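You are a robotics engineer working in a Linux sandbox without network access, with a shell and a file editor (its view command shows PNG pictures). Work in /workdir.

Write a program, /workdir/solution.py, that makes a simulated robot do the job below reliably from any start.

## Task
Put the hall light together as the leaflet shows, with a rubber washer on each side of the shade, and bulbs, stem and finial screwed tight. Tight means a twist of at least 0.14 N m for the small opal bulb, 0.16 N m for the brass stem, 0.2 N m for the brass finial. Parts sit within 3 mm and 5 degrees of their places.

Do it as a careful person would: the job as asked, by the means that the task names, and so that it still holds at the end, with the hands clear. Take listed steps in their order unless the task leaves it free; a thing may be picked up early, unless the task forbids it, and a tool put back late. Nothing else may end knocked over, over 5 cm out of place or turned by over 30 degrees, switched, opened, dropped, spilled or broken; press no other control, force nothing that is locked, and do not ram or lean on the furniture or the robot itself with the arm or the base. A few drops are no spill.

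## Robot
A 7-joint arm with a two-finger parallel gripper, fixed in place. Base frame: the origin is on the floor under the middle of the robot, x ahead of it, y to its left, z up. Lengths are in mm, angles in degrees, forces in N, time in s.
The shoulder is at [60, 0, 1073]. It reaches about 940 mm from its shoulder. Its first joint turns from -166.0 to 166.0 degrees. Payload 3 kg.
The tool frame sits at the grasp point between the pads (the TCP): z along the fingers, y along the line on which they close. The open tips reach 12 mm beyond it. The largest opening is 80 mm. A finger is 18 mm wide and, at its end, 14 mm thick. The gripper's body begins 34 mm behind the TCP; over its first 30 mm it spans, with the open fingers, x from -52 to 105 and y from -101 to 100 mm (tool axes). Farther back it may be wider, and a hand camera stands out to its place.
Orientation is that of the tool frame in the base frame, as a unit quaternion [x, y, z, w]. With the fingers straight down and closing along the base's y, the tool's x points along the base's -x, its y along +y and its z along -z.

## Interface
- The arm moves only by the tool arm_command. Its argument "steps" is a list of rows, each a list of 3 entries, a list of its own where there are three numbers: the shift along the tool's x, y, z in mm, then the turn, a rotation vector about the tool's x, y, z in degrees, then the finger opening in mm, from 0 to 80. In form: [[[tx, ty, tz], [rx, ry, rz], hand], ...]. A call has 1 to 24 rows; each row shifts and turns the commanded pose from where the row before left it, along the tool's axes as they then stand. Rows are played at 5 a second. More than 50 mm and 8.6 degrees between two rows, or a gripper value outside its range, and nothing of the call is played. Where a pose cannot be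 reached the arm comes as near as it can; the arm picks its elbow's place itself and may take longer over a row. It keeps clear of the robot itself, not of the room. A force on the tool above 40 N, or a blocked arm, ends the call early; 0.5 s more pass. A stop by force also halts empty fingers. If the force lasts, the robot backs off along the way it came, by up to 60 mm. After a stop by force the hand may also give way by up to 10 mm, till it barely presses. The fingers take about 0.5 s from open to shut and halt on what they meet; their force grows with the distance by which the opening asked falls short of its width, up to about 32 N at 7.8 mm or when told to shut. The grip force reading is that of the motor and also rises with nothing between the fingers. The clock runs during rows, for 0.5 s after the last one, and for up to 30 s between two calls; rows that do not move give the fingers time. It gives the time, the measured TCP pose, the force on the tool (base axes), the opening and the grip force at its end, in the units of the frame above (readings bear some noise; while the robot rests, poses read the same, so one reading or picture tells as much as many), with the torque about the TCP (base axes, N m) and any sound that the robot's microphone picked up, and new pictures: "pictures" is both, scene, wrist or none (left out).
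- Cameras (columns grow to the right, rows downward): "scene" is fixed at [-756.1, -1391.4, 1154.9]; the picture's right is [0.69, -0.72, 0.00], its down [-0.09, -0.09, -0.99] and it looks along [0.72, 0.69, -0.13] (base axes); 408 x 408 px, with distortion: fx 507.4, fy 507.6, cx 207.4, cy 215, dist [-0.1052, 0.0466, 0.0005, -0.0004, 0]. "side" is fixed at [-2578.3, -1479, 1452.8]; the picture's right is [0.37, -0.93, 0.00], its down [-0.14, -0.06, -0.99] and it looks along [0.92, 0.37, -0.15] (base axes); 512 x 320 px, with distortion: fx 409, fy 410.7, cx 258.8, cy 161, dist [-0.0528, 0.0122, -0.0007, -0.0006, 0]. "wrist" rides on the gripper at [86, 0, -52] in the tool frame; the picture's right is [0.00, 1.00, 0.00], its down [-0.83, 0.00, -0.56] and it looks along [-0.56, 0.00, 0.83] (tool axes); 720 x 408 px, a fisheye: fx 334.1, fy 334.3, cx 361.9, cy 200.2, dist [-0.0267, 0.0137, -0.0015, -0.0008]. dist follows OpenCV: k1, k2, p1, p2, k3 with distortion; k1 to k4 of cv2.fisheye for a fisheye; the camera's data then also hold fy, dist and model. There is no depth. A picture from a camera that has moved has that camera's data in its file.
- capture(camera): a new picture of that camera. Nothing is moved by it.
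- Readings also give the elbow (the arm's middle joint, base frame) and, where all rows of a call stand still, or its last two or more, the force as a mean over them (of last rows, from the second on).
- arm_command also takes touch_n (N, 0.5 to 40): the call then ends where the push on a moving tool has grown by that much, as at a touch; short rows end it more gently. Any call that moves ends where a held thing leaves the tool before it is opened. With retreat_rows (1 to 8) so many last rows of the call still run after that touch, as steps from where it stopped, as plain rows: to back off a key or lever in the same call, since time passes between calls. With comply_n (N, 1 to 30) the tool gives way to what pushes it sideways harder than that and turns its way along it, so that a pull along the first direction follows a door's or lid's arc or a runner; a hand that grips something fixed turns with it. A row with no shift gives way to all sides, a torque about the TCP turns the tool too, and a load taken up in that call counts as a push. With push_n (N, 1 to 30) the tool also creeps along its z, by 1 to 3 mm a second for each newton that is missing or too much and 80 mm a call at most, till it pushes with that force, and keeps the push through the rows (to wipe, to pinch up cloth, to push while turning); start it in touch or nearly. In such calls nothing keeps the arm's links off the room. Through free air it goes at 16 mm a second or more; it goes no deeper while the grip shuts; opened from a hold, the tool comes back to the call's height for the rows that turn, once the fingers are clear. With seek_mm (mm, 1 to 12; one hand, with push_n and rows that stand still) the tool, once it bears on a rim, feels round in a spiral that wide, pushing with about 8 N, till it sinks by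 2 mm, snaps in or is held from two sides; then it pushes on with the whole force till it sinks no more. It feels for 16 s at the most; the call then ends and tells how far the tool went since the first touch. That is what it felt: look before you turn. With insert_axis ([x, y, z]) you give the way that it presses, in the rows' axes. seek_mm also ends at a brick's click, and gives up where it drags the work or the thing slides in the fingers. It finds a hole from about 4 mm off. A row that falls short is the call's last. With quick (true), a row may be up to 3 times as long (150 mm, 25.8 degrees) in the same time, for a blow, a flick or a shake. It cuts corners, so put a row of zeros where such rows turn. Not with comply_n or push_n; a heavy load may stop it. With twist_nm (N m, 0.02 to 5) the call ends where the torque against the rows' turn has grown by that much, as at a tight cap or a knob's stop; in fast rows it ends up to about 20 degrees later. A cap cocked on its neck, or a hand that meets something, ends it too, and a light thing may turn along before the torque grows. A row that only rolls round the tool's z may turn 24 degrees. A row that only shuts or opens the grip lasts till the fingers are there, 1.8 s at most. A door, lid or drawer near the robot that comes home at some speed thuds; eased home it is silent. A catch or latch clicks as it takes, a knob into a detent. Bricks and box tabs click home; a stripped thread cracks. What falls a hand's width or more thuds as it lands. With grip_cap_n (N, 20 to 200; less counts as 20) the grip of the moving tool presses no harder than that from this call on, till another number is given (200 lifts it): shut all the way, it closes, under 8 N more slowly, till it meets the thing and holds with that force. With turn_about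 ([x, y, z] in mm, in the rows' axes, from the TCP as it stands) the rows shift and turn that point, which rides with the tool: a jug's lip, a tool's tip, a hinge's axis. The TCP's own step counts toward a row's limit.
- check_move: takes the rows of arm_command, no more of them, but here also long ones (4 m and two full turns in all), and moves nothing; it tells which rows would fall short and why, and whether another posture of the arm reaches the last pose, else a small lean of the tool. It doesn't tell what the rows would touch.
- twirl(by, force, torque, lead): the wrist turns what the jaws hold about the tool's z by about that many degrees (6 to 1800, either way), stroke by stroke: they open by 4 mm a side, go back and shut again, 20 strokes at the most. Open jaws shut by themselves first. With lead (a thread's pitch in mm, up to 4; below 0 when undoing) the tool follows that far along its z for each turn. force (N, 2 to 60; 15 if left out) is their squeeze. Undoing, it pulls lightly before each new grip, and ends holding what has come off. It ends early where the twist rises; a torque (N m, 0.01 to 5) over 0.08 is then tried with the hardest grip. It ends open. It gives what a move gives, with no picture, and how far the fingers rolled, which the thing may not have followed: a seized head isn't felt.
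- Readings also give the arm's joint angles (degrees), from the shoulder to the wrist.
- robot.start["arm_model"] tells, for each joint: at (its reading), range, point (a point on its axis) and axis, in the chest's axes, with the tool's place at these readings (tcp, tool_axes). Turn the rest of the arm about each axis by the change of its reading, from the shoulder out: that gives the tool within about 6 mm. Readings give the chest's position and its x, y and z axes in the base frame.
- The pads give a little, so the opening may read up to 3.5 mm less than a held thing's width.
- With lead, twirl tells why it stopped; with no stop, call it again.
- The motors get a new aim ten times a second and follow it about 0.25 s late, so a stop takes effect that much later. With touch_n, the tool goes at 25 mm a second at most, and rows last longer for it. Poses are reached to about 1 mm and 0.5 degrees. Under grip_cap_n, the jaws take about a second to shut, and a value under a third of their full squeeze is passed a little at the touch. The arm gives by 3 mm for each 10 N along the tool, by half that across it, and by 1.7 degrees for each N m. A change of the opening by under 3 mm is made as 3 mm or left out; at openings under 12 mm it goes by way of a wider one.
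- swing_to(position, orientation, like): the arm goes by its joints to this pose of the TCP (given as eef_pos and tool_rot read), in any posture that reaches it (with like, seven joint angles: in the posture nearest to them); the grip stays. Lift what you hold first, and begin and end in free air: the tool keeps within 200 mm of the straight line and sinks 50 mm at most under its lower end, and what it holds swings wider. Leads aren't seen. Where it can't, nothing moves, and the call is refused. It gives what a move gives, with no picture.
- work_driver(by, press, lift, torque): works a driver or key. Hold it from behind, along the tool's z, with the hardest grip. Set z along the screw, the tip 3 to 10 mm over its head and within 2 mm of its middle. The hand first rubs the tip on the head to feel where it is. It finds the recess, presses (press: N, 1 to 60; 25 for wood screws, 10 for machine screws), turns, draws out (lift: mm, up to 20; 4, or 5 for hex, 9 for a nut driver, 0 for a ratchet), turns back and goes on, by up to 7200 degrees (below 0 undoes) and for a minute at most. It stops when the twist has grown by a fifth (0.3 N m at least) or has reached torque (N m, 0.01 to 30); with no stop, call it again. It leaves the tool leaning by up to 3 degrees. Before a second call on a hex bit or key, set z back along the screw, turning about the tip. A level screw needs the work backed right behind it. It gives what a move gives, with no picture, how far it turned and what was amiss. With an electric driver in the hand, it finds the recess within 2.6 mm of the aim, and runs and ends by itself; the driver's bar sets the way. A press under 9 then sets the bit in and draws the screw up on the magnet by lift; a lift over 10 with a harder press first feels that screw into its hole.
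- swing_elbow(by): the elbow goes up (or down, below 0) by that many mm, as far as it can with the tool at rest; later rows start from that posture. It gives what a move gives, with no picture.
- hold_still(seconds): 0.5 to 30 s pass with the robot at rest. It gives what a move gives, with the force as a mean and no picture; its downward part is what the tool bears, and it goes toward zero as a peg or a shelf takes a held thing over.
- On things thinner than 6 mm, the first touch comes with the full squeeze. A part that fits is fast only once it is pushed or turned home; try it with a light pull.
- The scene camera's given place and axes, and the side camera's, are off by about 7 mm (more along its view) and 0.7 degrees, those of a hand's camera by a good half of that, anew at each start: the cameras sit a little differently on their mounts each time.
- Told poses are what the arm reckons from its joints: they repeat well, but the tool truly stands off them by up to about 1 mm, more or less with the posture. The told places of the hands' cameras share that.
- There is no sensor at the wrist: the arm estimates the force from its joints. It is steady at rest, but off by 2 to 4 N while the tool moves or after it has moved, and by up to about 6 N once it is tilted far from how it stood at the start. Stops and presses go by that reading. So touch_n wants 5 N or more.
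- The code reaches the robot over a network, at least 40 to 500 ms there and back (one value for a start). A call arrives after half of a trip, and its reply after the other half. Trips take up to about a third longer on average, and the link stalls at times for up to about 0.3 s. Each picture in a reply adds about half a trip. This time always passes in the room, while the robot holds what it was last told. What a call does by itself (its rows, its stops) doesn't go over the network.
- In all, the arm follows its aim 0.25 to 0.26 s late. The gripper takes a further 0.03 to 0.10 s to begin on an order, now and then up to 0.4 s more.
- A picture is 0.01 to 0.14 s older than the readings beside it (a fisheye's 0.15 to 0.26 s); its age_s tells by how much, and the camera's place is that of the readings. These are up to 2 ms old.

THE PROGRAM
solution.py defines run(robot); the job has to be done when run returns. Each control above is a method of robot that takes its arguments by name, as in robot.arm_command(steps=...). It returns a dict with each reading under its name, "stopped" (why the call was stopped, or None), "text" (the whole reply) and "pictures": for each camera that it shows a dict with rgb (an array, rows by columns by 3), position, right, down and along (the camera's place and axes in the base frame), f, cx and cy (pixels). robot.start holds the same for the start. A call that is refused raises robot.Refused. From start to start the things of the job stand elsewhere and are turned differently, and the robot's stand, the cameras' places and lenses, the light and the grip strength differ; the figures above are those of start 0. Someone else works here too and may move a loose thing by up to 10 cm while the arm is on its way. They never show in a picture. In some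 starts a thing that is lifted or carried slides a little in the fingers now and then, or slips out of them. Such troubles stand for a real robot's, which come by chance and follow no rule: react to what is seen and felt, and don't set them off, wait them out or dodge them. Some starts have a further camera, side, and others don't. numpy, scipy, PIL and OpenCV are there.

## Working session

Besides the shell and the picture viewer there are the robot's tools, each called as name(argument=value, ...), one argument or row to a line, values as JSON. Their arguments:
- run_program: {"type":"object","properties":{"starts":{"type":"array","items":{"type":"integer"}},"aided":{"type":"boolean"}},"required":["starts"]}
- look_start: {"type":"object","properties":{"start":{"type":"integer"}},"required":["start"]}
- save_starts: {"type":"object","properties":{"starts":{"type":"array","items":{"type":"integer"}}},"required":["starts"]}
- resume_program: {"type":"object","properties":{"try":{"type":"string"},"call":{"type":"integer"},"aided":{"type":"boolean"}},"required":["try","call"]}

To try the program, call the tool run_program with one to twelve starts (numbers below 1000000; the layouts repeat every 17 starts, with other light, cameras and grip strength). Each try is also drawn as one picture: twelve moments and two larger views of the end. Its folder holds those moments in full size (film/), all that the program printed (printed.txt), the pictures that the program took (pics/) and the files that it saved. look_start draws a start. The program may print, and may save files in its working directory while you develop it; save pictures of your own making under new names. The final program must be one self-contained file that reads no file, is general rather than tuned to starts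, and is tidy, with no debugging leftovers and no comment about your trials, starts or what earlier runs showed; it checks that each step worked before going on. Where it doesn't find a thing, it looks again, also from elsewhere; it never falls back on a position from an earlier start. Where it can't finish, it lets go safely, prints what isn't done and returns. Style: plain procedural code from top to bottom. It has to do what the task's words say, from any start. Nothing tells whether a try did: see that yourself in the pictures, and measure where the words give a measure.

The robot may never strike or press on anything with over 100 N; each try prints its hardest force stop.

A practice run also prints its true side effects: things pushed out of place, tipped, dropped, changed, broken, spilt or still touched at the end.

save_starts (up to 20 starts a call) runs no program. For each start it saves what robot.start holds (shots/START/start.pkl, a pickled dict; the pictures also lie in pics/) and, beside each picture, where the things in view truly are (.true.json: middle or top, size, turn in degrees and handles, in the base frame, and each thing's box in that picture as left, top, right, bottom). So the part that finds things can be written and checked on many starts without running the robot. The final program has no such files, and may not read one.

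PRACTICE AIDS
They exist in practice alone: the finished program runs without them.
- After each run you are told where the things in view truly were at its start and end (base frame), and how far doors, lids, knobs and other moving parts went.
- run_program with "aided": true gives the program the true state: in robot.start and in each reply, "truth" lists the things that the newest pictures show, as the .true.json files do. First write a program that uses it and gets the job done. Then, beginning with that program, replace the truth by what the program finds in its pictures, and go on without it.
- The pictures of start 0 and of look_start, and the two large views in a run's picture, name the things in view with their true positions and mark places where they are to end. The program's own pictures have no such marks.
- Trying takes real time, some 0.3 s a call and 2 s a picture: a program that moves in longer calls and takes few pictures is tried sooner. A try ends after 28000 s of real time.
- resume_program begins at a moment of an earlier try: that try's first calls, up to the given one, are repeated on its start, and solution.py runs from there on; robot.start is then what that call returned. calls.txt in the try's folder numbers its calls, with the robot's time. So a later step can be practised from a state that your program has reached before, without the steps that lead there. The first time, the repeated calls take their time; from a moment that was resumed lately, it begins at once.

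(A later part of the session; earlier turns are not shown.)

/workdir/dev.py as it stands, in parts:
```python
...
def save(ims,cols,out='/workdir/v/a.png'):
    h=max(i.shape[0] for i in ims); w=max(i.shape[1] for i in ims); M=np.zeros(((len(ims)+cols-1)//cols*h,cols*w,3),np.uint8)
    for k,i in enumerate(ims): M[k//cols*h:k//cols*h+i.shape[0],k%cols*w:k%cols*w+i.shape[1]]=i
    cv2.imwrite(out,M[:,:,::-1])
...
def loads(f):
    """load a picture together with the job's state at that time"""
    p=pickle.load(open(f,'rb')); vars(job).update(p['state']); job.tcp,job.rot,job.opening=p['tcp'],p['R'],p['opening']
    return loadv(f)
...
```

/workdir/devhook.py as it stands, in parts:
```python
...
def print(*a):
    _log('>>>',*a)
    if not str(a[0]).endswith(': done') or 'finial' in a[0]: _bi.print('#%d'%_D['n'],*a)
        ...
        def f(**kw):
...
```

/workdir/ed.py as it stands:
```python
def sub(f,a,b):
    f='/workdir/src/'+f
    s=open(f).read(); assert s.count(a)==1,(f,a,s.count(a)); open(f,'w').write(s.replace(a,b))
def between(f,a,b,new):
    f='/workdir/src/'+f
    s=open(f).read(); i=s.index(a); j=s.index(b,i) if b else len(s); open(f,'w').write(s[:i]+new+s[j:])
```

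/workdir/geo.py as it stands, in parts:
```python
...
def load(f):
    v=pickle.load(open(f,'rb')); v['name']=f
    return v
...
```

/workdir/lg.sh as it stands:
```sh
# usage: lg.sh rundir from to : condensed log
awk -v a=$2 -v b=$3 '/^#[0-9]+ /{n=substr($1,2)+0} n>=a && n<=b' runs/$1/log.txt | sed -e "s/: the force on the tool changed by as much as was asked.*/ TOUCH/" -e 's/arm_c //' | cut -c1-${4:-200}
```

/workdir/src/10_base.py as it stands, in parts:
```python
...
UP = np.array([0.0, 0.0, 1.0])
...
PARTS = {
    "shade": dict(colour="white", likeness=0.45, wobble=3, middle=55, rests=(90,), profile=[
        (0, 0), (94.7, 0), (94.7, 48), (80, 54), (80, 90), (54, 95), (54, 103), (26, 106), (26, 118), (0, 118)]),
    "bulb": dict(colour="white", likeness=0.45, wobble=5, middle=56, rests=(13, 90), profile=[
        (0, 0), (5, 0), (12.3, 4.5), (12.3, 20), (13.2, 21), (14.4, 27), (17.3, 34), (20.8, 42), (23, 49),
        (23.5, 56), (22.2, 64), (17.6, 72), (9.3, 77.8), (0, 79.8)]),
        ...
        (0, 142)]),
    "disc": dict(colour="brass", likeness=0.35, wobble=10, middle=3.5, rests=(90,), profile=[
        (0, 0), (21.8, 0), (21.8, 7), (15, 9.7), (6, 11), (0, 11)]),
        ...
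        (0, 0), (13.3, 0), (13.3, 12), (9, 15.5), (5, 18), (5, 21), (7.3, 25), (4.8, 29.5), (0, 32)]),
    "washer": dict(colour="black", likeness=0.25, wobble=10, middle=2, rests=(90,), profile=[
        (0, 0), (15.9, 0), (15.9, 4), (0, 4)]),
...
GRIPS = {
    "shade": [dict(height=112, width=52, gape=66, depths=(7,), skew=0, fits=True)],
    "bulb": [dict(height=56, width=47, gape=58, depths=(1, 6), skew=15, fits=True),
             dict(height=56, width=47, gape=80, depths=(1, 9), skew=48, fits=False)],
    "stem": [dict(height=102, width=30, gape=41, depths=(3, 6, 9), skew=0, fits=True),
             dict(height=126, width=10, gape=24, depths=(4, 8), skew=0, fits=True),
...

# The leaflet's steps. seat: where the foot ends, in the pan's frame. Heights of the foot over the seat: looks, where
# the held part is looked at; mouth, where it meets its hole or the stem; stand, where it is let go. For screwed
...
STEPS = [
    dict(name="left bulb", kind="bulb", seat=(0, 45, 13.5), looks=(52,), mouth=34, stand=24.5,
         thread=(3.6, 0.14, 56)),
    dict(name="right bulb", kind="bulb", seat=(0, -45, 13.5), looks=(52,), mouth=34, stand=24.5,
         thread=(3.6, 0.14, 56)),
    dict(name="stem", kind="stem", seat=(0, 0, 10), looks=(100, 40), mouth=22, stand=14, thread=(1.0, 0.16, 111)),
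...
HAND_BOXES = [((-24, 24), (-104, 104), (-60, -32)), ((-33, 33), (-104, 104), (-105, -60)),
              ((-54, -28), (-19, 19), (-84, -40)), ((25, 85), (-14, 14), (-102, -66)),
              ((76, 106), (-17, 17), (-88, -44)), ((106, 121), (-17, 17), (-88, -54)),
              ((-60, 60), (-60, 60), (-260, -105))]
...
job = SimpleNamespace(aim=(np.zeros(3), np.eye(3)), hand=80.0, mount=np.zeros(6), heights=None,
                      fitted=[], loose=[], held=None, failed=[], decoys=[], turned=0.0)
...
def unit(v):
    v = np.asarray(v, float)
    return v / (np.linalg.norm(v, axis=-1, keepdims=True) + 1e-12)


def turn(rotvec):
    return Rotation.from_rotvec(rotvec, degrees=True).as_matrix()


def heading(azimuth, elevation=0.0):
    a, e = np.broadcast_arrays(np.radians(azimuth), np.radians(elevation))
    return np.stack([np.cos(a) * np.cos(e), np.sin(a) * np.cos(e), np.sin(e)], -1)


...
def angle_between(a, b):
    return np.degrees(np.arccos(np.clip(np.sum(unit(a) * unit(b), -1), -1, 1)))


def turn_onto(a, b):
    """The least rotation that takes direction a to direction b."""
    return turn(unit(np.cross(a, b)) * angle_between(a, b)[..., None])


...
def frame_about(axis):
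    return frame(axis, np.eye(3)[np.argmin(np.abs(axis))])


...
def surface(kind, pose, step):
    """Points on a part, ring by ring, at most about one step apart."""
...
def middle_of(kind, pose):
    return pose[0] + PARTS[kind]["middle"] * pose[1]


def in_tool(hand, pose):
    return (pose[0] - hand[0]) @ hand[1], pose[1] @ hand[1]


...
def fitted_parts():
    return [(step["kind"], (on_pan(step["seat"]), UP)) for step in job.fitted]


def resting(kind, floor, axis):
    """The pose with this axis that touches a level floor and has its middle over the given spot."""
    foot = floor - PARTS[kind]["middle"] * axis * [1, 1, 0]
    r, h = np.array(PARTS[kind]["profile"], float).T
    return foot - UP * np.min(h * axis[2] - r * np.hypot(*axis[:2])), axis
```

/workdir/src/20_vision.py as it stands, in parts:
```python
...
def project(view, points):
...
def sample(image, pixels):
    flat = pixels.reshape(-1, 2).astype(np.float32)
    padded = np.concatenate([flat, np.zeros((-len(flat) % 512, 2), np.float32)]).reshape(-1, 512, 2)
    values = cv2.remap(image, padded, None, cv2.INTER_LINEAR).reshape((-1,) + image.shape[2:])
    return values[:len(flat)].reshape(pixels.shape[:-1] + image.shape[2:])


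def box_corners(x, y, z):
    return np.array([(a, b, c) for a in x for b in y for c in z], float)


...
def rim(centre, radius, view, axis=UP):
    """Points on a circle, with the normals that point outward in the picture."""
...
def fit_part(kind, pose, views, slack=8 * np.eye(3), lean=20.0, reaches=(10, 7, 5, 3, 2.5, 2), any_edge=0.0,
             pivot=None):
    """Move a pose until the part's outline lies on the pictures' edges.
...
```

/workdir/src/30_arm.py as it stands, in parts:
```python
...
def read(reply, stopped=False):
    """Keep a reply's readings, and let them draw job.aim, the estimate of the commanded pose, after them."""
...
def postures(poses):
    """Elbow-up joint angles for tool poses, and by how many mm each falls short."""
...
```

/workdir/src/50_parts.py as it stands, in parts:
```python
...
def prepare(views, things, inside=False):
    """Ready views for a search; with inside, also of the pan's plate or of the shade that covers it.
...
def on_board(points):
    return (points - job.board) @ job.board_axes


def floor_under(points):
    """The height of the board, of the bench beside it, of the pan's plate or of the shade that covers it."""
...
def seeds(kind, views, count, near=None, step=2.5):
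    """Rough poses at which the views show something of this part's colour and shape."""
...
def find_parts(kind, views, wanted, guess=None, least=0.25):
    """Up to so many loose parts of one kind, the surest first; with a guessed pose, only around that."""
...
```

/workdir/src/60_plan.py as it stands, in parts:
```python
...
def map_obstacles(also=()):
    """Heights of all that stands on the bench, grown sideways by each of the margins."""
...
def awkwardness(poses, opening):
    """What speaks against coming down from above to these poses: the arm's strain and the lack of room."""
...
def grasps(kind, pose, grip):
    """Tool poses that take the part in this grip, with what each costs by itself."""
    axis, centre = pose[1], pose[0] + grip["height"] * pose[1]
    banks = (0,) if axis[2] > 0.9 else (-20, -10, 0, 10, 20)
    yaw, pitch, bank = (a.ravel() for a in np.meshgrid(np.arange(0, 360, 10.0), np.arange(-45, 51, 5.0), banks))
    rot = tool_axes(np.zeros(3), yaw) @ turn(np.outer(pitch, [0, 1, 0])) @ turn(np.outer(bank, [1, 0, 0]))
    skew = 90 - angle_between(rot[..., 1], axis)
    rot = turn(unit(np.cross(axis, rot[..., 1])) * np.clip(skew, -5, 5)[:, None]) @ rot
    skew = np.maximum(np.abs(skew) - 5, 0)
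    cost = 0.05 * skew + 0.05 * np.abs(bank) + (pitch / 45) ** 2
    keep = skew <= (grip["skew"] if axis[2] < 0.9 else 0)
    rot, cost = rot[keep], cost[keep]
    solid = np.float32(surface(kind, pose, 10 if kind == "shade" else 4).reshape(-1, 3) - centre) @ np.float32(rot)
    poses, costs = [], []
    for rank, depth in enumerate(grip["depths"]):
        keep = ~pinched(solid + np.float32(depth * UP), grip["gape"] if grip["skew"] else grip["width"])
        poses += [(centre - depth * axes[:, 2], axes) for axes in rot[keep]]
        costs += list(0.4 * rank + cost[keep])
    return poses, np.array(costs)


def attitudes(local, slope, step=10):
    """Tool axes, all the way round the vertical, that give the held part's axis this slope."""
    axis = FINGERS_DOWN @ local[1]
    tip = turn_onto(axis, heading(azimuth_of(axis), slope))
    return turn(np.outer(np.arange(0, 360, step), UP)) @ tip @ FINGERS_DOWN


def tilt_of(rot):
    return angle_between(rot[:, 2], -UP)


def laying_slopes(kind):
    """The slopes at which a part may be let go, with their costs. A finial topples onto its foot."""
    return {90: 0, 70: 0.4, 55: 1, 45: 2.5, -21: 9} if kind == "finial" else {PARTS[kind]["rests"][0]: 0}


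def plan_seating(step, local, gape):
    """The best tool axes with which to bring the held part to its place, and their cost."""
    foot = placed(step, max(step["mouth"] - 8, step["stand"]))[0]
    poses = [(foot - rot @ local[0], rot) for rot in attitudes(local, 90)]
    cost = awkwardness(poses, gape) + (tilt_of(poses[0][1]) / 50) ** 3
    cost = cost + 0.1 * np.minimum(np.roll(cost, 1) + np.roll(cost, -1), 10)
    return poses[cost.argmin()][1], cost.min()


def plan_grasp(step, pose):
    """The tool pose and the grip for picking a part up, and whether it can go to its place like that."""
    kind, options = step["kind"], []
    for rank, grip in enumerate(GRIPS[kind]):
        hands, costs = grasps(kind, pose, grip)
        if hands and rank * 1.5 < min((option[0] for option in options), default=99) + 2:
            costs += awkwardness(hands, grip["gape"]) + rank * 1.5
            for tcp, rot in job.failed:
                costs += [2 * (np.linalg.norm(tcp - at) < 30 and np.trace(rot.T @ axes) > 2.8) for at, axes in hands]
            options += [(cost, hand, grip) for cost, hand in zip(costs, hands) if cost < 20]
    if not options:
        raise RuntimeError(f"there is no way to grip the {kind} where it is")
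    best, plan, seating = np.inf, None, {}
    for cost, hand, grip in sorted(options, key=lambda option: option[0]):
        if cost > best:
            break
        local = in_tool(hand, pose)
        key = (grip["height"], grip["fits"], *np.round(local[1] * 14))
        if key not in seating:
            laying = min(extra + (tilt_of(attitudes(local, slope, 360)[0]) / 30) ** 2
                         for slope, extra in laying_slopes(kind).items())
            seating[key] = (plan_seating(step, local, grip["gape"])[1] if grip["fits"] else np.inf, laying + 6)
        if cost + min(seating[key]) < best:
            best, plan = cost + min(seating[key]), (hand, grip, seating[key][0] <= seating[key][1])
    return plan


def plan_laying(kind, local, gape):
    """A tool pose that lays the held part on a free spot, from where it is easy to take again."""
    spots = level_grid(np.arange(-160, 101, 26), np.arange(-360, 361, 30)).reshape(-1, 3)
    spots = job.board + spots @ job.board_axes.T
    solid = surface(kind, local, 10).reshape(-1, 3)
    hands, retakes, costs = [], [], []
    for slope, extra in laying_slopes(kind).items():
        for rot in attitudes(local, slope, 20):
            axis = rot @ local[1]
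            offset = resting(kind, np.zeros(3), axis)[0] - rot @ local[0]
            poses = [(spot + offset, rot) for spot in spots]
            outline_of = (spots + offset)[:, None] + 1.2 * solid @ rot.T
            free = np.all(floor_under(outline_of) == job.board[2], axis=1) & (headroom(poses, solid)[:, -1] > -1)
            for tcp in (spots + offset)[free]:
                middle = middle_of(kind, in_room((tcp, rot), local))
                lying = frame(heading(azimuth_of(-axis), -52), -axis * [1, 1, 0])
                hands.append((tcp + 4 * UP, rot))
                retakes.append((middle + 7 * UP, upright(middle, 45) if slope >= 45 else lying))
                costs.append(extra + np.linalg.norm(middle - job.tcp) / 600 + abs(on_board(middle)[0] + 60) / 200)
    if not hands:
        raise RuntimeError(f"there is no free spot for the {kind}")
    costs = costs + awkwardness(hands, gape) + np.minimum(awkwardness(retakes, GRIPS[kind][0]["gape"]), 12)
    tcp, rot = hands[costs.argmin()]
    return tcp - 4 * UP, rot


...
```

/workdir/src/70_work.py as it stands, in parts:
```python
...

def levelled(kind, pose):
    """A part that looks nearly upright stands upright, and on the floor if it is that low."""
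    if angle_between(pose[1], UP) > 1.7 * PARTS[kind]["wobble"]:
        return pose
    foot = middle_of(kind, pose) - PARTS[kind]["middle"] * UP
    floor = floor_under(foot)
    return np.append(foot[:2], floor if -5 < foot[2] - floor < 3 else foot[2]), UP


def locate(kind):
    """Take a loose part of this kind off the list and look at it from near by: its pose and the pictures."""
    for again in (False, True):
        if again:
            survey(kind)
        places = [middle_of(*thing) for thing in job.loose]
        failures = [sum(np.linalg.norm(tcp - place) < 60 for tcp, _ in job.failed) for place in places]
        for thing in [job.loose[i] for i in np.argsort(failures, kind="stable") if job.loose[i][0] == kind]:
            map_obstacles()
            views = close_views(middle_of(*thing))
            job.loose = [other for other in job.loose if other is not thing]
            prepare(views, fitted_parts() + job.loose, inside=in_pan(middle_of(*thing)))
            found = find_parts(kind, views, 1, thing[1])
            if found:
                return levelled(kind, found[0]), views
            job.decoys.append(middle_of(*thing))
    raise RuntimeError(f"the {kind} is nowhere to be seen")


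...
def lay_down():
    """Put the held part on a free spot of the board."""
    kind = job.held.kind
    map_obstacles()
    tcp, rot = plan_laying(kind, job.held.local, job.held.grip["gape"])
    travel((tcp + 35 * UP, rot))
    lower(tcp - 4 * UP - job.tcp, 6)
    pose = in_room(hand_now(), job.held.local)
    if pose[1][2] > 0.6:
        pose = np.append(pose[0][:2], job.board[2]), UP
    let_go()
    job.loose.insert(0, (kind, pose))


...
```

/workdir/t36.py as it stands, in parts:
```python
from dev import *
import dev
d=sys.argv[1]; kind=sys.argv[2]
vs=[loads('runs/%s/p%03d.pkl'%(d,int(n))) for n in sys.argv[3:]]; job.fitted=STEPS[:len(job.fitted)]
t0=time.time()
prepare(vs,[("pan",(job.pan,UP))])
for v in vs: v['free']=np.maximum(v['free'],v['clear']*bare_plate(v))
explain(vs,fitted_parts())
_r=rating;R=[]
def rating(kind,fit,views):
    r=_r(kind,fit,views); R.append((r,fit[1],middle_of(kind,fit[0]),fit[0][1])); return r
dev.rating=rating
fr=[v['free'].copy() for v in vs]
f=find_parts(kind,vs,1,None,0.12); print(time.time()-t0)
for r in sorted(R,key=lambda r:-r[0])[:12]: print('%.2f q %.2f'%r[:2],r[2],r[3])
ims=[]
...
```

```bash
cd /workdir && for s in 301 303 304 305 306 307 308; do echo $s $(grep -o "disc \[[0-9, -]*\] y[-0-9]* t[0-9]*" runs/031_start$s/log.txt | sed 's/disc //;s/ y[-0-9]*//' | awk -F'[][]' '{print $2 $3}' | tr -d ',' | uniq | tail -12 | tr '\n' ';'); done; sh lg.sh 031_start301 252 282 150 | cut -c1-170; sh lg.sh 031_start303 57 60 170;  sh lg.sh 031_start305 94 97 170; grep "washer \[6" runs/031_start302/log.txt | grep picture | cut -c1-200
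```

```text
301 610 495 765 t0;485 365 757 t180;541 218 923 t180;541 218 887 t180;
303 781 -81 765 t0;593 -75 757 t180;536 -225 924 t180;535 -225 887 t180;535 -224 887 t180;534 -224 887 t180;
304 610 595 765 t0;459 459 757 t180;462 459 757 t180;479 511 757 t0;541 319 927 t0;541 319 887 t0;540 319 887 t0;
305 610 545 765 t0;439 395 757 t180;539 270 924 t179;539 271 887 t180;
306 817 -46 765 t0;585 -70 771 t48;
307 660 495 765 t0;519 370 757 t180;589 219 923 t180;589 219 887 t180;
308 760 545 765 t0;759 544 765 t0;689 269 927 t0;688 270 887 t0;
#252 914s 23 h 80.0 [499.8, 373.1, 858.4] tilt 0 F [0.6, 1.5, -1.7] op 79.5 J [22, 24, 19, 121, -13, 36, -161] 
#253 picture 
    find_parts disc [484.5 364.6 760.7] t1 ERR [-0.5 -0.4  3.7] t-179
    plan_grasp [485.4 367.3 766.2] tilt 20 grip (3.5, 55) fits True
#254 922s 23 h 55.0 [485.0, 367.3, 811.8] tilt 20 F [-0.6, 0.2, -2.1] op 54.6 J [53, 34, -10, 109, -4, 55, -24] 
#255 picture 
#256 927s 17 8 h 55.0 [486.0, 367.6, 766.5] tilt 20 F [-0.7, 0.5, 3.6] op 54.6 J [52, 40, -9, 108, -4, 51, -24] 
    lower False 
#257 929s 2 h 0.0 [486.1, 367.7, 766.5] tilt 20 F [-0.5, 0.9, 3.4] op 42.0 J [52, 40, -9, 108, -4, 51, -24] 
    pick local mid [0.7 0.  8.4] ax [ 19.7  -0.  -53.8] disc [484.9 364.4 760.8] t0 ERR [-0.1 -0.6  3.8] t-180
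#258 934s 18 h 0.0 [543.3, 217.7, 932.0] tilt 20 F [2.2, -1.4, -0.9] op 42.0 J [44, 19, -24, 115, 15, 68, 12] 
#259 picture disc [541, 218, 923] y56 t180
    sight_held slide 1.2 ax [ 18.4   0.3 -54.3] q 0.84
    follow_held local mid [0.7 0.  8.4] ax [ 19.7  -0.  -53.8] disc [539.8 217.7 926.3] t0 ERR [-1.2 -0.3  3.3] t-180
    fit_pan [539.3 218.3 751.2] yaw 360.3 q 0.95
#260 937s 6 6 h 0.0 [542.8, 218.9, 917.0] tilt 20 F [-0.4, 0.0, -2.2] op 42.0 J [44, 20, -23, 115, 16, 66, 12] 
    lower False foot [  0.    0.6 154.7]
#261 940s 12 6 h 0.0 [542.9, 218.7, 896.2] tilt 20 F [0.2, 1.2, -1.4] op 42.0 J [44, 22, -23, 116, 17, 64, 11] ['stopped in row 10 TOUCH
    lower True foot [  0.1   0.4 133.9]
#262 942s 2 h 55.0 [542.9, 218.7, 896.2] tilt 20 F [0.0, 1.4, -1.6] op 55.2 J [44, 22, -23, 116, 17, 64, 11] 
#263 943s 3 h 55.0 [542.6, 218.3, 941.0] tilt 20 F [1.5, 0.5, -1.7] op 55.2 J [44, 18, -23, 114, 14, 69, 13] 
#264 946s 7 h 80.0 [543.2, 218.7, 954.5] tilt 0 F [0.8, 0.5, -2.2] op 80.1 J [47, 6, -23, 130, 4, 44, 12] 
#265 picture disc [541, 218, 887] y57 t180
#266 952s 20 h 80.0 [536.9, 220.4, 954.5] tilt 0 F [1.4, 0.9, -2.7] op 80.1 J [38, 6, -14, 131, 2, 44, -102] 
#267 picture 
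    seen_at 133.6 q 0.91 ev 0.97 disc [540.7 218.3 890.2] t1 ERR [-0.3  0.3  3.2] t-179
    fit_pan [539.8 220.3 751.2] yaw 360.3 q 0.35
#268 958s 21 h 80.0 [388.5, 20.3, 1020.8] tilt 0 F [0.5, 1.0, -0.9] op 80.1 J [14, -37, -11, 161, -8, 56, 10] 
#269 picture 
#270 962s 12 h 80.0 [377.8, 329.8, 1021.0] tilt 0 F [1.2, 2.0, -1.7] op 80.1 J [32, -12, 14, 140, 4, 52, 43] 
#271 picture 
#272 966s 10 h 80.0 [371.7, 549.1, 1020.8] tilt 0 F [1.5, -0.1, -0.2] op 80.1 J [40, 18, 22, 104, -8, 60, 45] 
#273 picture 
#274 970s 14 h 80.0 [500.1, 436.3, 1021.2] tilt 0 F [-2.2, 2.4, -2.1] op 80.1 J [22, 16, 25, 106, -8, 59, -40] 
#275 picture 
#276 974s 11 h 80.0 [500.2, 195.7, 1021.4] tilt 0 F [3.1, 1.6, -0.6] op 80.1 J [8, -8, 16, 135, 3, 53, -68] 
#277 picture 
    fit_pan [539.5 218.  751.2] yaw 360.3 q 0.43
#278 978s 7 h 80.0 [540.8, 221.5, 954.3] tilt 0 F [0.5, 2.2, 0.1] op 80.1 J [8, 6, 16, 130, -2, 44, -53] 
#279 picture 
#280 984s 20 h 80.0 [536.5, 217.0, 954.3] tilt 0 F [1.2, 0.6, -0.9] op 80.1 J [2, 5, 22, 131, -3, 44, -168] 
#281 picture 
    seen_at 133.8 q 0.91 ev 0.97 disc [540.6 218.1 890.5] t0 ERR [-0.4  0.1  3.5] t-180
    fit_pan [537.9 218.4 751.2] yaw 360.3 q 0.32
>>> trim disc: the pan can't be made out
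#282 986s 2 h 80.0 [536.5, 217.0, 954.3] tilt 0 F [1.2, 0.5, -0.8] op 80.1 J [2, 5, 22, 131, -3, 44, -168] 
#57 202s 16 8 h 58.0 [494.3, 13.0, 777.9] tilt 35 F [-1.5, 3.1, -0.1] op 57.8 J [10, 22, -2, 142, -74, 36, -30] 
    lower False 
#58 204s 2 h 0.0 [494.3, 13.0, 778.0] tilt 35 F [-1.6, 3.2, -0.2] op 45.4 J [10, 22, -2, 142, -74, 36, -30] 
    pick local mid [-0.3  0.   1.7] ax [-38.5   0.1 -42.4] bulb [499.1  -2.8 772.9] t77 ERR [-0.9  1.2  0.9] t0
#59 207s 13 h 0.0 [593.0, -158.1, 846.2] tilt 36 F [10.3, 10.0, 11.9] op 45.4 J [-2, 22, -11, 130, -70, 28, -57] 
#60 209s 5 h 0.0 [592.6, -158.1, 846.1] tilt 36 F [-0.9, 4.1, 2.9] op 45.4 J [-2, 22, -12, 130, -71, 28, -56] ['stops so far: 1, the hardest at 40 N', 'stopped in row 5: 
>>> right bulb: the arm was stopped on its way (stopped in row 5: the force on the tool passed its limit at 40 N (the readings are from after the stop); the commanded pos
#94 picture 
#95 254s 17 8 h 58.0 [416.4, 623.2, 776.0] tilt 40 F [0.5, 1.4, 1.8] op 57.9 J [54, 54, 0, 84, 56, 51, 58] 
    lower False 
#96 256s 2 h 0.0 [416.5, 623.2, 776.0] tilt 40 F [-0.2, 1.0, 2.6] op 46.1 J [54, 54, -1, 84, 56, 51, 58] 
    pick local mid [0.3 0.  0.3] ax [-35.4  -0.  -45. ] bulb [405.  634.6 772.7] t78 ERR [ 1.  -0.4  0.7] t1
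#97 260s 16 h 0.0 [581.3, 339.3, 854.1] tilt 41 F [-0.1, 1.5, 2.3] op 46.1 J [34, 40, -12, 95, 47, 73, 42] ['stops so far: 1, the hardest at 44 N', 'stopped in row 16: th
>>> right bulb: the arm was stopped on its way (stopped in row 16: the force on the tool passed its limit at 44 N (the readings are from after the stop); the commanded po
#2 picture washer [610, 460, 762] y-90 t0; shade [661, -76, 811] y30 t0; washer [610, 530, 762] y-90 t0; disc [710, 545, 765] y-90 t0; bulb [445, 381, 770] y-163 t72; bulb [533, 603, 772] y153 t77; st
#65 picture washer [616, 457, 766] y-128 t50; bulb [608, 418, 775] y146 t89
#132 picture washer [616, 457, 765] y-125 t50; bulb [639, 225, 804] y-1 t0; bulb [639, 315, 804] y-93 t0; pan [639, 270, 769] y-90 t0
#184 picture washer [638, 271, 924] y31 t0
#190 picture washer [639, 270, 872] y30 t0
```

```bash
cd /workdir && cat > t39.py <<'E'
from dev import *
ims=[]
for a in sys.argv[1:]:
    d,n,kind=a.split(':'); v=loads('runs/%s/p%03d.pkl'%(d,int(n)))
    ts=[t for t in v['truth'] if t['name'].endswith(kind)]
    t=max(ts,key=lambda t:t['tilt']); c=project(v,np.array(t['centre'],float))
    im=cv2.getRectSubPix(pickle.load(open(v['name'],'rb'))['rgb'],(130,110),(float(c[0]),float(c[1]))); ims.append(cv2.resize(im,None,fx=2.5,fy=2.5,interpolation=cv2.INTER_CUBIC))
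save(ims,4)
E
grep -n "picture\|find_parts" runs/031_start301/log.txt | awk '/#21[5-9]|#22[0-4]|#25[01]/' | cut -c1-80; grep -A14 "=== step upper" runs/031_start302/log.txt | cut -c1-100 | grep -v tilt; grep -A60 "disc: dropped" runs/031_start306/log.txt | grep -v "tilt" | cut -c1-100 | head -40 | tr '\n' ' '; python3 -c "
import pickle;print([t for t in pickle.load(open('runs/031_start306/p250.pkl' if 0 else sorted(__import__('glob').glob('runs/031_start306/p25*.pkl'))[0],'rb'))['truth'] if 'disc' in t['name']])"
```

```text
336:#216 picture washer [539, 219, 880] y-50 t0
338:#218 picture 
344:#220 picture 
346:#222 picture 
350:#224 picture 
385:#251 picture 
=== step upper washer at call 211 real 1033
#213 picture 
#215 picture 
#217 picture 
#219 picture 
#221 picture 
    find_parts disc [709.4 544.3 763. ] t4 ERR [-0.6 -0.7 -2. ] t4
    find_parts finial [498.3 513.9 768.4] t1 ERR [-0.7 -0.1  0.4] t1
    find_parts 
>>> trim disc: dropped #246 picture  #248 picture      seen_at None q 0.23 ev 0.13 disc [ 572.9 -195.5  879. ] t1 ERR [ -12.1 -125.5  108. ] t-47     fit_pan [ 572.9 -190.5  751.7] yaw 315.1 q 0.93 #250 picture  #252 picture  #254 picture  #256 picture  #258 picture      find_parts      find_parts finial [621.7  72.8 767.4] t5 ERR [-0.3 -1.2 -0.6] t5 #260 picture  #262 picture  #264 picture  #267 picture  #269 picture      find_parts      find_parts finial [622.3  73.9 766.4] t2 ERR [ 0.3 -0.1 -1.6] t2 #271 picture  #273 picture  #275 picture  #277 picture  #279 picture      find_parts      find_parts finial [622.4  73.2 766.4] t3 ERR [ 0.4 -0.8 -1.6] t3 #283 picture  #285 picture  #287 picture  #290 picture  #292 picture      find_parts      find_parts finial [622.3  73.2 766.7] t2 ERR [ 0.3 -0.8 -1.3] t2 [{'name': 'brass trim disc', 'centre': [585.0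, -70.0, 771.0], 'size': [44.0, 44.0, 11.0], 'yaw': -171.0, 'tilt': 48, 'foot_top_z': [746.0, 797.0]}]
```

```bash
cd /workdir && python3 t39.py 031_start301:{220,222,224,251,253,255,259,265}:disc 031_start306:{256,258}:disc 031_start302:{219,221}:washer
```

```text
(no output)
```

View /workdir/v/a.png

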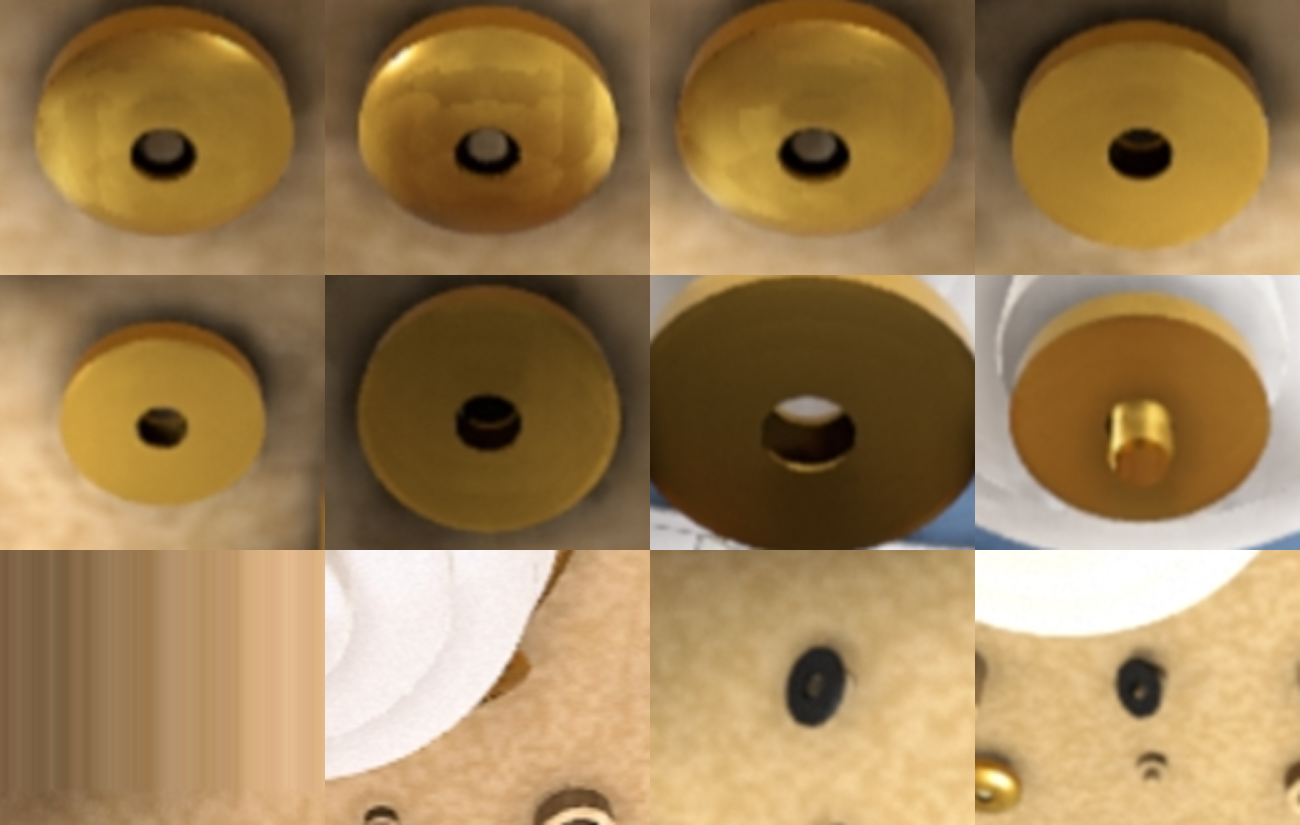

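```bash
cd /workdir && cat > t40.py <<'E'
from dev import *
import re
def contrast(pose,views,h,ri=4.3,ro=6.7):
    foot,axis=pose; s=0
    for v in views:
        i,o=(sample(v['dark'],project(v,rim(foot+h*axis,r,v,axis)[0])) for r in (ri,ro))
        s+=np.mean(np.clip(i-o,0,1))
    return s/len(views)
for d in sys.argv[1:]:
    L=open(d+'/log.txt').read().split('\n'); pics=[]
    for i,l in enumerate(L):
        m=re.match(r'#(\d+) picture',l)
        if m: pics.append(int(m[1]))
        if 'find_parts disc' in l and 'find_parts' not in L[i-1]+L[i+1]:
            vs=[loads(d+'/p%03d.pkl'%p) for p in pics[-2:]]
            c=np.array(re.search(r'\[([^]]*)\]',l)[1].split(),float)
            pose,q=fit_part('disc',(c-5.5*UP,UP),vs,lean=3,reaches=(6,4,3,2))
            t=[t['tilt'] for t in vs[0]['truth'] or [] if t['name'].endswith('disc')]
            print(d[5:],pics[-1],t,'q %.2f z %.1f'%(q,pose[0][2]-job.board[2]),np.array([contrast(pose,vs,h) for h in (5,6,7,8,9,10,11,12,13)]))
E
python3 t40.py runs/031_* runs/030_start21[1-8] runs/027_start20[5-7]
```

```text
031_start301 222 [0] q 0.98 z 7.7 [0.16 0.21 0.28 0.45 0.75 0.87 0.9  0.82 0.66]
031_start301 253 [180] q 1.00 z 4.0 [0.8  0.97 1.   1.   0.85 0.58 0.41 0.39 0.42]
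031_start303 230 [0] q 1.00 z 7.7 [0.19 0.25 0.33 0.57 0.8  0.9  0.92 0.87 0.67]
031_start303 261 [180] q 0.96 z 4.1 [0.75 0.91 1.   0.95 0.83 0.62 0.53 0.45 0.38]
031_start304 350 [0] q 0.91 z 8.6 [0.36 0.44 0.56 0.61 0.8  0.84 0.86 0.8  0.7 ]
031_start304 379 [180] q 1.00 z 4.4 [0.85 0.98 1.   0.99 0.89 0.55 0.36 0.33 0.32]
031_start304 404 [180] q 0.99 z 4.8 [0.86 0.99 1.   1.   0.87 0.57 0.39 0.37 0.38]
031_start304 431 [0] q 0.92 z 0.6 [0.26 0.34 0.57 0.69 0.88 1.   1.   1.   0.85]
031_start305 327 [0] q 1.00 z 7.9 [0.14 0.19 0.27 0.5  0.75 0.84 0.85 0.8  0.63]
031_start305 357 [180] q 0.99 z 4.2 [0.66 0.79 0.8  0.77 0.65 0.46 0.36 0.32 0.29]
031_start306 232 [0] q 0.99 z 8.1 [0.18 0.23 0.3  0.62 0.78 0.89 0.87 0.78 0.55]
031_start307 199 [0] q 0.99 z 7.9 [0.2  0.25 0.33 0.61 0.83 0.96 0.93 0.86 0.63]
031_start307 228 [180] q 0.93 z 4.1 [0.75 0.91 0.95 0.95 0.89 0.63 0.34 0.27 0.24]
031_start308 235 [0] q 0.98 z 8.5 [0.5  0.53 0.55 0.59 0.77 0.81 0.8  0.71 0.62]
031_start308 261 [0] q 0.90 z 8.1 [0.52 0.53 0.54 0.56 0.65 0.78 0.76 0.65 0.56]
030_start211 223 [] q 0.99 z 7.7 [0.16 0.2  0.26 0.42 0.72 0.83 0.86 0.82 0.65]
030_start212 165 [] q 0.89 z 7.9 [0.04 0.04 0.09 0.21 0.57 0.67 0.72 0.64 0.44]
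030_start213 167 [] q 0.86 z 7.8 [0.46 0.53 0.55 0.58 0.77 0.8  0.79 0.69 0.59]
030_start215 175 [] q 0.97 z 8.3 [0.45 0.51 0.52 0.57 0.73 0.8  0.84 0.8  0.68]
030_start216 182 [] q 1.00 z 7.9 [0.17 0.22 0.29 0.5  0.75 0.85 0.9  0.85 0.71]
030_start217 179 [] q 0.95 z 7.9 [0.38 0.51 0.55 0.61 0.79 0.83 0.82 0.74 0.68]
030_start218 186 [] q 1.00 z 7.9 [0.2  0.25 0.34 0.65 0.82 0.93 0.91 0.82 0.62]
027_start205 202 [] q 0.99 z 8.1 [0.16 0.21 0.31 0.5  0.78 0.86 0.86 0.81 0.66]
027_start206 183 [] q 1.00 z 8.4 [0.47 0.53 0.56 0.61 0.79 0.82 0.82 0.72 0.67]
027_start207 226 [] q 0.95 z 7.9 [0.14 0.19 0.27 0.46 0.73 0.8  0.8  0.71 0.52]
```

```bash
cd /workdir && python3 - <<'E'
from ed import *
sub('10_base.py','''wobble=10, middle=3.5, rests=(90,)''','''wobble=10, middle=3.5, rests=(90, 45)''')
sub('10_base.py','''wobble=10, middle=2, rests=(90,)''','''wobble=10, middle=2, rests=(90, 45)''')
between('60_plan.py','def laying_slopes(','def plan_seating(','''def fall(kind, local, rot):
    """From how high the held part has to be let go with these tool axes, for the hand to stay off the board."""
    body = np.vstack([box_corners(*box) for box in HAND_BOXES])
    return max(np.min(surface(kind, local, 10) @ rot[2]) - np.min(body @ rot[2]) + 6, 0)


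def layings(kind, local):
    """The slopes at which the held part may be let go, each with its fall and its cost."""
    for slope, extra in TOPPLES.get(kind, {PARTS[kind]["rests"][0]: 0}).items():
        rot = attitudes(local, slope, 360)[0]
        height = fall(kind, local, rot)
        yield slope, height, extra + height / 8 + (tilt_of(rot) / 30) ** 2


''')
sub('60_plan.py','''            laying = min(extra + (tilt_of(attitudes(local, slope, 360)[0]) / 30) ** 2
                         for slope, extra in laying_slopes(kind).items())
''','''            laying = min(cost for _, _, cost in layings(kind, local))
''')
sub('60_plan.py','''    for slope, extra in laying_slopes(kind).items():
        for rot''','''    for slope, height, extra in layings(kind, local):
        for rot''')
sub('60_plan.py','''hands.append((tcp + 4 * UP, rot))''','''hands.append((tcp + (height + 4) * UP, rot))''')
sub('60_plan.py','''if slope >= 45 else lying''','''if slope > 20 else lying''')
sub('60_plan.py','''banks = (0,) if axis[2] > 0.9 else''','''banks = (0,) if abs(axis[2]) > 0.9 else''')
sub('70_work.py','''    if pose[1][2] > 0.6:''','''    if pose[1][2] > 0.35:''')
sub('10_base.py','''# The leaflet's steps.''','''# Parts that topple onto their foot may be let go aslant: the slopes of the axis, with what speaks against each.
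TOPPLES = {"finial": {90: 0, 70: 0.4, 55: 1, 45: 2.5, -21: 9}, "disc": {90: 0, 60: 1, 40: 2, 25: 4},
           "washer": {90: 0, 60: 1}}

# The leaflet's steps.''')
between('70_work.py','def levelled(','def locate(','''def side_up(pose, views):
    """A disc's outline looks alike from both sides, but the mouth of its hole lies higher on the domed one."""
    def contrast(pose, height):
        rings = [pose[0] + height * pose[1] + radius * heading(np.arange(0, 360, 10)) @ frame_about(pose[1]).T
                 for radius in (4.3, 6.7)]
        darks = np.array([sample(view["dark"], project(view, np.array(rings))) for view in views])
        return np.mean(np.clip(darks[:, 0] - darks[:, 1], 0, 1))

    domed, flat = sorted([pose, (pose[0] + 7 * pose[1], -pose[1])], key=lambda pose: -pose[1][2])
    return flat if contrast(flat, 0.5) > contrast(domed, 11) else domed


def levelled(kind, pose):
    """A part whose axis looks nearly plumb has it plumb, and stands on the floor if it is that low."""
    axis = np.sign(pose[1][2]) * UP
    if angle_between(pose[1], axis) > 1.7 * PARTS[kind]["wobble"]:
        return pose
    foot = middle_of(kind, pose) - PARTS[kind]["middle"] * axis
    standing = resting(kind, np.append(foot[:2], floor_under(foot)), axis)
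    return standing if -5 < foot[2] - standing[0][2] < 3 else (foot, axis)


''')
sub('70_work.py','''                return levelled(kind, found[0]), views
''','''                return levelled(kind, side_up(found[0], views) if kind == "disc" else found[0]), views
''')
E
cat > t41.py <<'E'
from dev import *
import re
job.robot=NS(start=pickle.load(open('/workdir/shots/0/start.pkl','rb')))
for d in sys.argv[1:]:
    L=open(d+'/log.txt').read().split('\n'); pics=[]
    for i,l in enumerate(L):
        m=re.match(r'#(\d+) picture',l)
        if m: pics.append(int(m[1]))
        if 'find_parts disc' in l and 'find_parts' not in L[i-1]+L[i+1]:
            vs=[loads(d+'/p%03d.pkl'%p) for p in pics[-2:]]; job.fitted=STEPS[:len(job.fitted)]
            t=[t['tilt'] for t in vs[0]['truth'] or [] if t['name'].endswith('disc')]
            guess=[p for k,p in job.loose if k=='disc'][0]; job.loose=[x for x in job.loose if x[0]!='disc']
            prepare(vs,fitted_parts()+job.loose); t0=time.time()
            pose=levelled('disc',side_up(find_parts('disc',vs,1,guess)[0],vs)); map_obstacles()
            hand,grip,fits=plan_grasp(STEPS[6],pose); s='%s %s %s %s grasp tilt %.0f fits %s'%(d[5:],t,pose[0],pose[1],tilt_of(hand[1]),fits)
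            if not fits:
                loc=in_tool(hand,pose); job.tcp,job.rot=hand; job.aim=hand
                tcp,rot=plan_laying('disc',loc,grip['gape'])
                s+=' %s lay %s tilt %.0f slope %.0f awk %.1f J %s'%([(a,round(b),round(c,1)) for a,b,c in layings('disc',loc)],on_board(tcp).round(),tilt_of(rot),90-angle_between(rot@loc[1],UP),awkwardness([(tcp+4*UP,rot)],55)[0],postures([(tcp,rot)])[0][0].round())
            print(s,'%.0fs'%(time.time()-t0))
E
python3 t41.py runs/031_start30{1,3,4,5,7}; python3 t36.py 031_start302 washer 213 215 217 219 221 | head -5; python3 t36.py 031_start306 disc 250 252 254 256 258 260 262 264 267 269 | head -5
```

```text
031_start301 [0] [609.89 494.71 758.86] [0. 0. 1.] grasp tilt 5 fits True 1s
031_start301 [180] [484.58 364.71 762.17] [-0. -0. -1.] grasp tilt 0 fits True 1s
031_start303 [0] [781.61 -81.08 759.46] [0. 0. 1.] grasp tilt 0 fits True 1s
031_start303 [180] [592.89 -74.89 762.8 ] [-0. -0. -1.] grasp tilt 0 fits True 1s
031_start304 [0] [609.97 595.92 760.21] [0. 0. 1.] grasp tilt 10 fits True 1s
031_start304 [180] [459.43 459.64 762.6 ] [-0. -0. -1.] grasp tilt 0 fits True 1s
031_start304 [180] [461.91 459.94 762.6 ] [-0. -0. -1.] grasp tilt 0 fits True 1s
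031_start304 [0] [478.94 511.67 751.6 ] [0. 0. 1.] grasp tilt 0 fits True 1s
031_start305 [0] [610.08 545.14 759.74] [0. 0. 1.] grasp tilt 5 fits True 1s
031_start305 [180] [439.83 395.04 762.84] [-0. -0. -1.] grasp tilt 0 fits True 1s
031_start307 [0] [660.45 494.13 759.46] [0. 0. 1.] grasp tilt 5 fits True 1s
031_start307 [180] [520.13 368.96 762.56] [-0. -0. -1.] grasp tilt 0 fits True 1s
0.8623037338256836
0.13 q 0.37 [721.59 856.14 769.63] [-0.07  0.78  0.62]
0.12 q 0.40 [639.8  853.81 766.52] [0.04 0.62 0.78]
0.09 q 0.31 [721.06 857.92 777.62] [ 0.03 -0.72  0.7 ]
0.09 q 0.28 [880.32 126.94 769.91] [-0.02 -0.78  0.62]
2.031398057937622
0.27 q 0.72 [585.66 -72.96 768.55] [0.12 0.65 0.75]
0.18 q 0.63 [585.38 -73.89 767.26] [-0.05  0.57  0.82]
0.12 q 0.33 [587.5  -69.58 764.55] [-0.25 -0.5   0.83]
0.08 q 0.33 [615.54  65.32 761.5 ] [-0.77  0.27  0.58]
```

```bash
cd /workdir && python3 - <<'E'
from ed import *
sub('10_base.py','''    return turn(unit(np.cross(a, b)) * angle_between(a, b)[..., None])''','''    return turn(unit(np.cross(a, b) + [0, 1e-9, 0]) * angle_between(a, b)[..., None])''')
E
python3 t41.py runs/031_start30{1,3,4,5,7} | grep 180; cat > t42.py <<'E'
from dev import *
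vs=[loads('runs/031_start302/p%03d.pkl'%n) for n in (213,215,217,219,221)]; job.fitted=STEPS[:len(job.fitted)]
prepare(vs,[("pan",(job.pan,UP))]+fitted_parts())
for s in seeds('washer',vs,12): print(s)
c=np.array([616,457,765.])
ims=[]
for v in vs:
    p=project(v,c); f=lambda a:cv2.resize(cv2.getRectSubPix(a,(90,90),(float(p[0]),float(p[1]))),None,fx=3,fy=3)
    ims.append(np.vstack([f(v['rgb']),np.dstack([f(v['black']),f(v['free'])*.5,f(v['black'])])*255]).astype(np.uint8))
save(ims,5)
E
python3 t42.py
```

```text
031_start301 [180] [484.58 364.71 762.17] [-0. -0. -1.] grasp tilt 35 fits False [(90, 258, np.float64(55.6)), (60, 161, np.float64(35.8)), (40, 116, np.float64(26.5)), (25, 93, np.float64(22.7))] lay [ -54. -160.  116.] tilt 80 slope 25 awk 0.0 J [ -17.   29.    0.  128.   61.   91. -160.] 6s
031_start303 [180] [592.89 -74.89 762.8 ] [-0. -0. -1.] grasp tilt 35 fits False [(90, 258, np.float64(55.6)), (60, 161, np.float64(35.8)), (40, 116, np.float64(26.5)), (25, 93, np.float64(22.7))] lay [-74. 354. 116.] tilt 80 slope 25 awk 0.0 J [ -11.   61.    0.   70.   69.   99. -135.] 6s
031_start304 [180] [459.43 459.64 762.6 ] [-0. -0. -1.] grasp tilt 35 fits False [(90, 258, np.float64(55.6)), (60, 161, np.float64(35.8)), (40, 116, np.float64(26.5)), (25, 93, np.float64(22.7))] lay [ -51. -159.  116.] tilt 80 slope 25 awk 0.0 J [  -2.   34.    0.  119.   57.   95. -157.] 6s
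031_start304 [180] [461.91 459.94 762.6 ] [-0. -0. -1.] grasp tilt 35 fits False [(90, 258, np.float64(55.6)), (60, 161, np.float64(35.8)), (40, 116, np.float64(26.5)), (25, 93, np.float64(22.7))] lay [ -51. -159.  116.] tilt 80 slope 25 awk 0.0 J [  -2.   34.    0.  119.   57.   95. -157.] 6s
031_start305 [180] [439.83 395.04 762.84] [-0. -0. -1.] grasp tilt 35 fits False [(90, 258, np.float64(55.6)), (60, 161, np.float64(35.8)), (40, 116, np.float64(26.5)), (25, 93, np.float64(22.7))] lay [ -51. -159.  116.] tilt 80 slope 25 awk 0.0 J [  -8.   35.    0.  117.   52.   97. -158.] 6s
031_start307 [180] [520.13 368.96 762.56] [-0. -0. -1.] grasp tilt 35 fits False [(90, 258, np.float64(55.6)), (60, 161, np.float64(35.8)), (40, 116, np.float64(26.5)), (25, 93, np.float64(22.7))] lay [-74. 354. 116.] tilt 80 slope 25 awk 0.1 J [  35.   69.    0.   57.   73.   96. -128.] 7s
(array([719.89, 855.92, 770.99]), array([-0.  , -0.71,  0.71]))
(array([719.89, 853.09, 770.99]), array([0.  , 0.71, 0.71]))
(array([881.3 , 125.68, 770.99]), array([-0.  , -0.71,  0.71]))
(array([881.29, 122.85, 770.99]), array([0.  , 0.71, 0.71]))
(array([642.39, 853.21, 770.99]), array([0.  , 0.71, 0.71]))
(array([642.39, 856.04, 770.99]), array([-0.  , -0.71,  0.71]))
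(array([882.38, 121.76, 770.99]), array([ 0.71, -0.  ,  0.71]))
(array([885.21, 121.76, 770.99]), array([-0.71,  0.  ,  0.71]))
(array([718.8 , 854.51, 770.99]), array([-0.71,  0.  ,  0.71]))
(array([715.97, 854.51, 770.99]), array([ 0.71, -0.  ,  0.71]))
(array([646.3 , 854.62, 770.99]), array([-0.71,  0.  ,  0.71]))
(array([643.47, 854.62, 770.99]), array([ 0.71, -0.  ,  0.71]))
```

View /workdir/v/a.png

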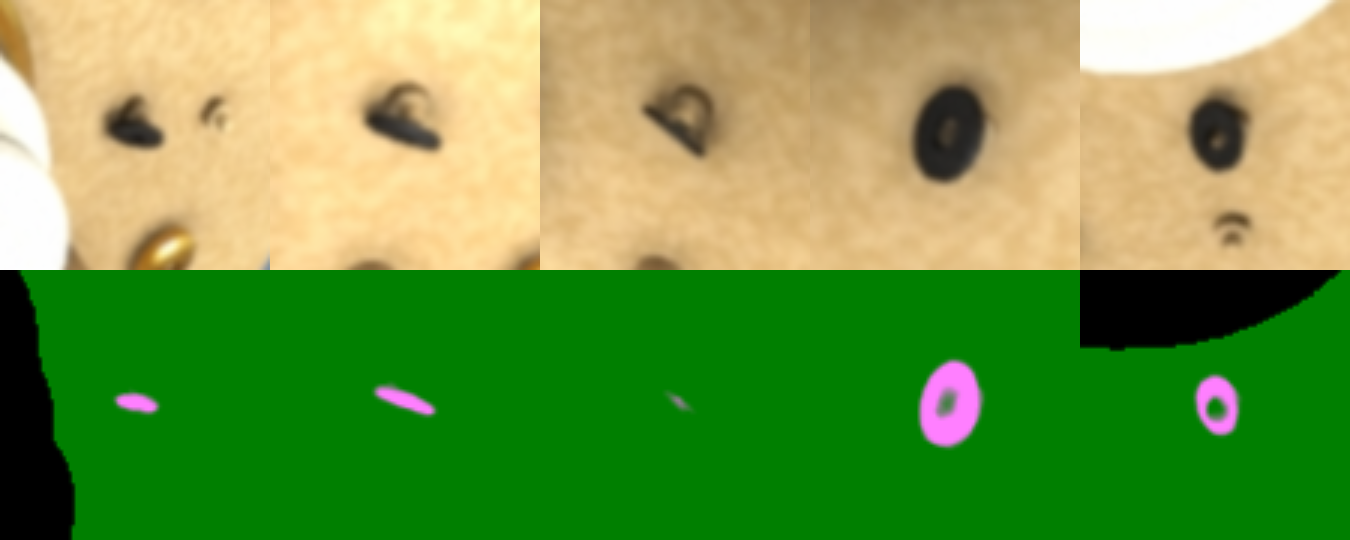

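```bash
cd /workdir && cat > t43.py <<'E'
from dev import *
job.robot=NS(start=pickle.load(open('/workdir/shots/0/start.pkl','rb')))
v=loads('runs/031_start304/p379.pkl'); job.fitted=STEPS[:len(job.fitted)]; job.loose=[x for x in job.loose if x[0]!='disc']; map_obstacles()
pose=(np.array([459.4,459.6,762.6]),-UP); grip=GRIPS['disc'][0]
hands,costs=grasps('disc',pose,grip); costs=costs+awkwardness(hands,55)
best={}
for h,c in zip(hands,costs):
    loc=in_tool(h,pose); a=round(np.degrees(np.arcsin(loc[1][0])))
    if c<best.get(a,(999,))[0]: best[a]=(c,loc)
for a in sorted(best): print(a,'%.1f'%best[a][0],best[a][1][0].round(1),[(s,round(f),round(float(c),1)) for s,f,c in layings('disc',best[a][1])][-1])
E
python3 t43.py
```

```text
-50 39.1 [2.7 0.  3.8] (25, 69, 17.3)
-45 36.0 [ 2.5 -0.   3.5] (25, 78, 19.2)
-40 41.1 [2.2 0.  3.3] (25, 86, 21.0)
-35 1.4 [2.  0.  7.1] (25, 93, 22.7)
-30 1.2 [ 1.7 -0.   7. ] (25, 100, 24.5)
-25 1.1 [ 1.5 -0.   6.8] (25, 106, 26.2)
-20 1.1 [1.2 0.  4.7] (25, 114, 28.2)
-15 1.0 [ 0.9 -0.   4.6] (25, 121, 30.2)
-10 2.1 [0.6 0.  4.6] (25, 126, 32.1)
-5 1.7 [0.3 0.  2.5] (25, 132, 34.0)
0 1.3 [0.  0.  2.5] (25, 152, 37.6)
5 2.4 [-0.3 -0.   2.5] (25, 132, 34.0)
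10 4.5 [-0.6 -0.   4.6] (25, 112, 30.3)
15 9.6 [-0.9 -0.   4.6] (25, 90, 26.4)
20 12.5 [-1.2 -0.   4.7] (25, 68, 22.5)
25 33.5 [-1.5 -0.   6.8] (25, 45, 18.6)
30 33.9 [-1.8  0.   3. ] (25, 35, 16.4)
35 32.7 [-2.   0.   3.1] (25, 30, 14.9)
40 35.6 [-2.2  0.   3.3] (25, 25, 13.4)
45 34.4 [-2.5 -0.   3.5] (25, 20, 11.9)
```

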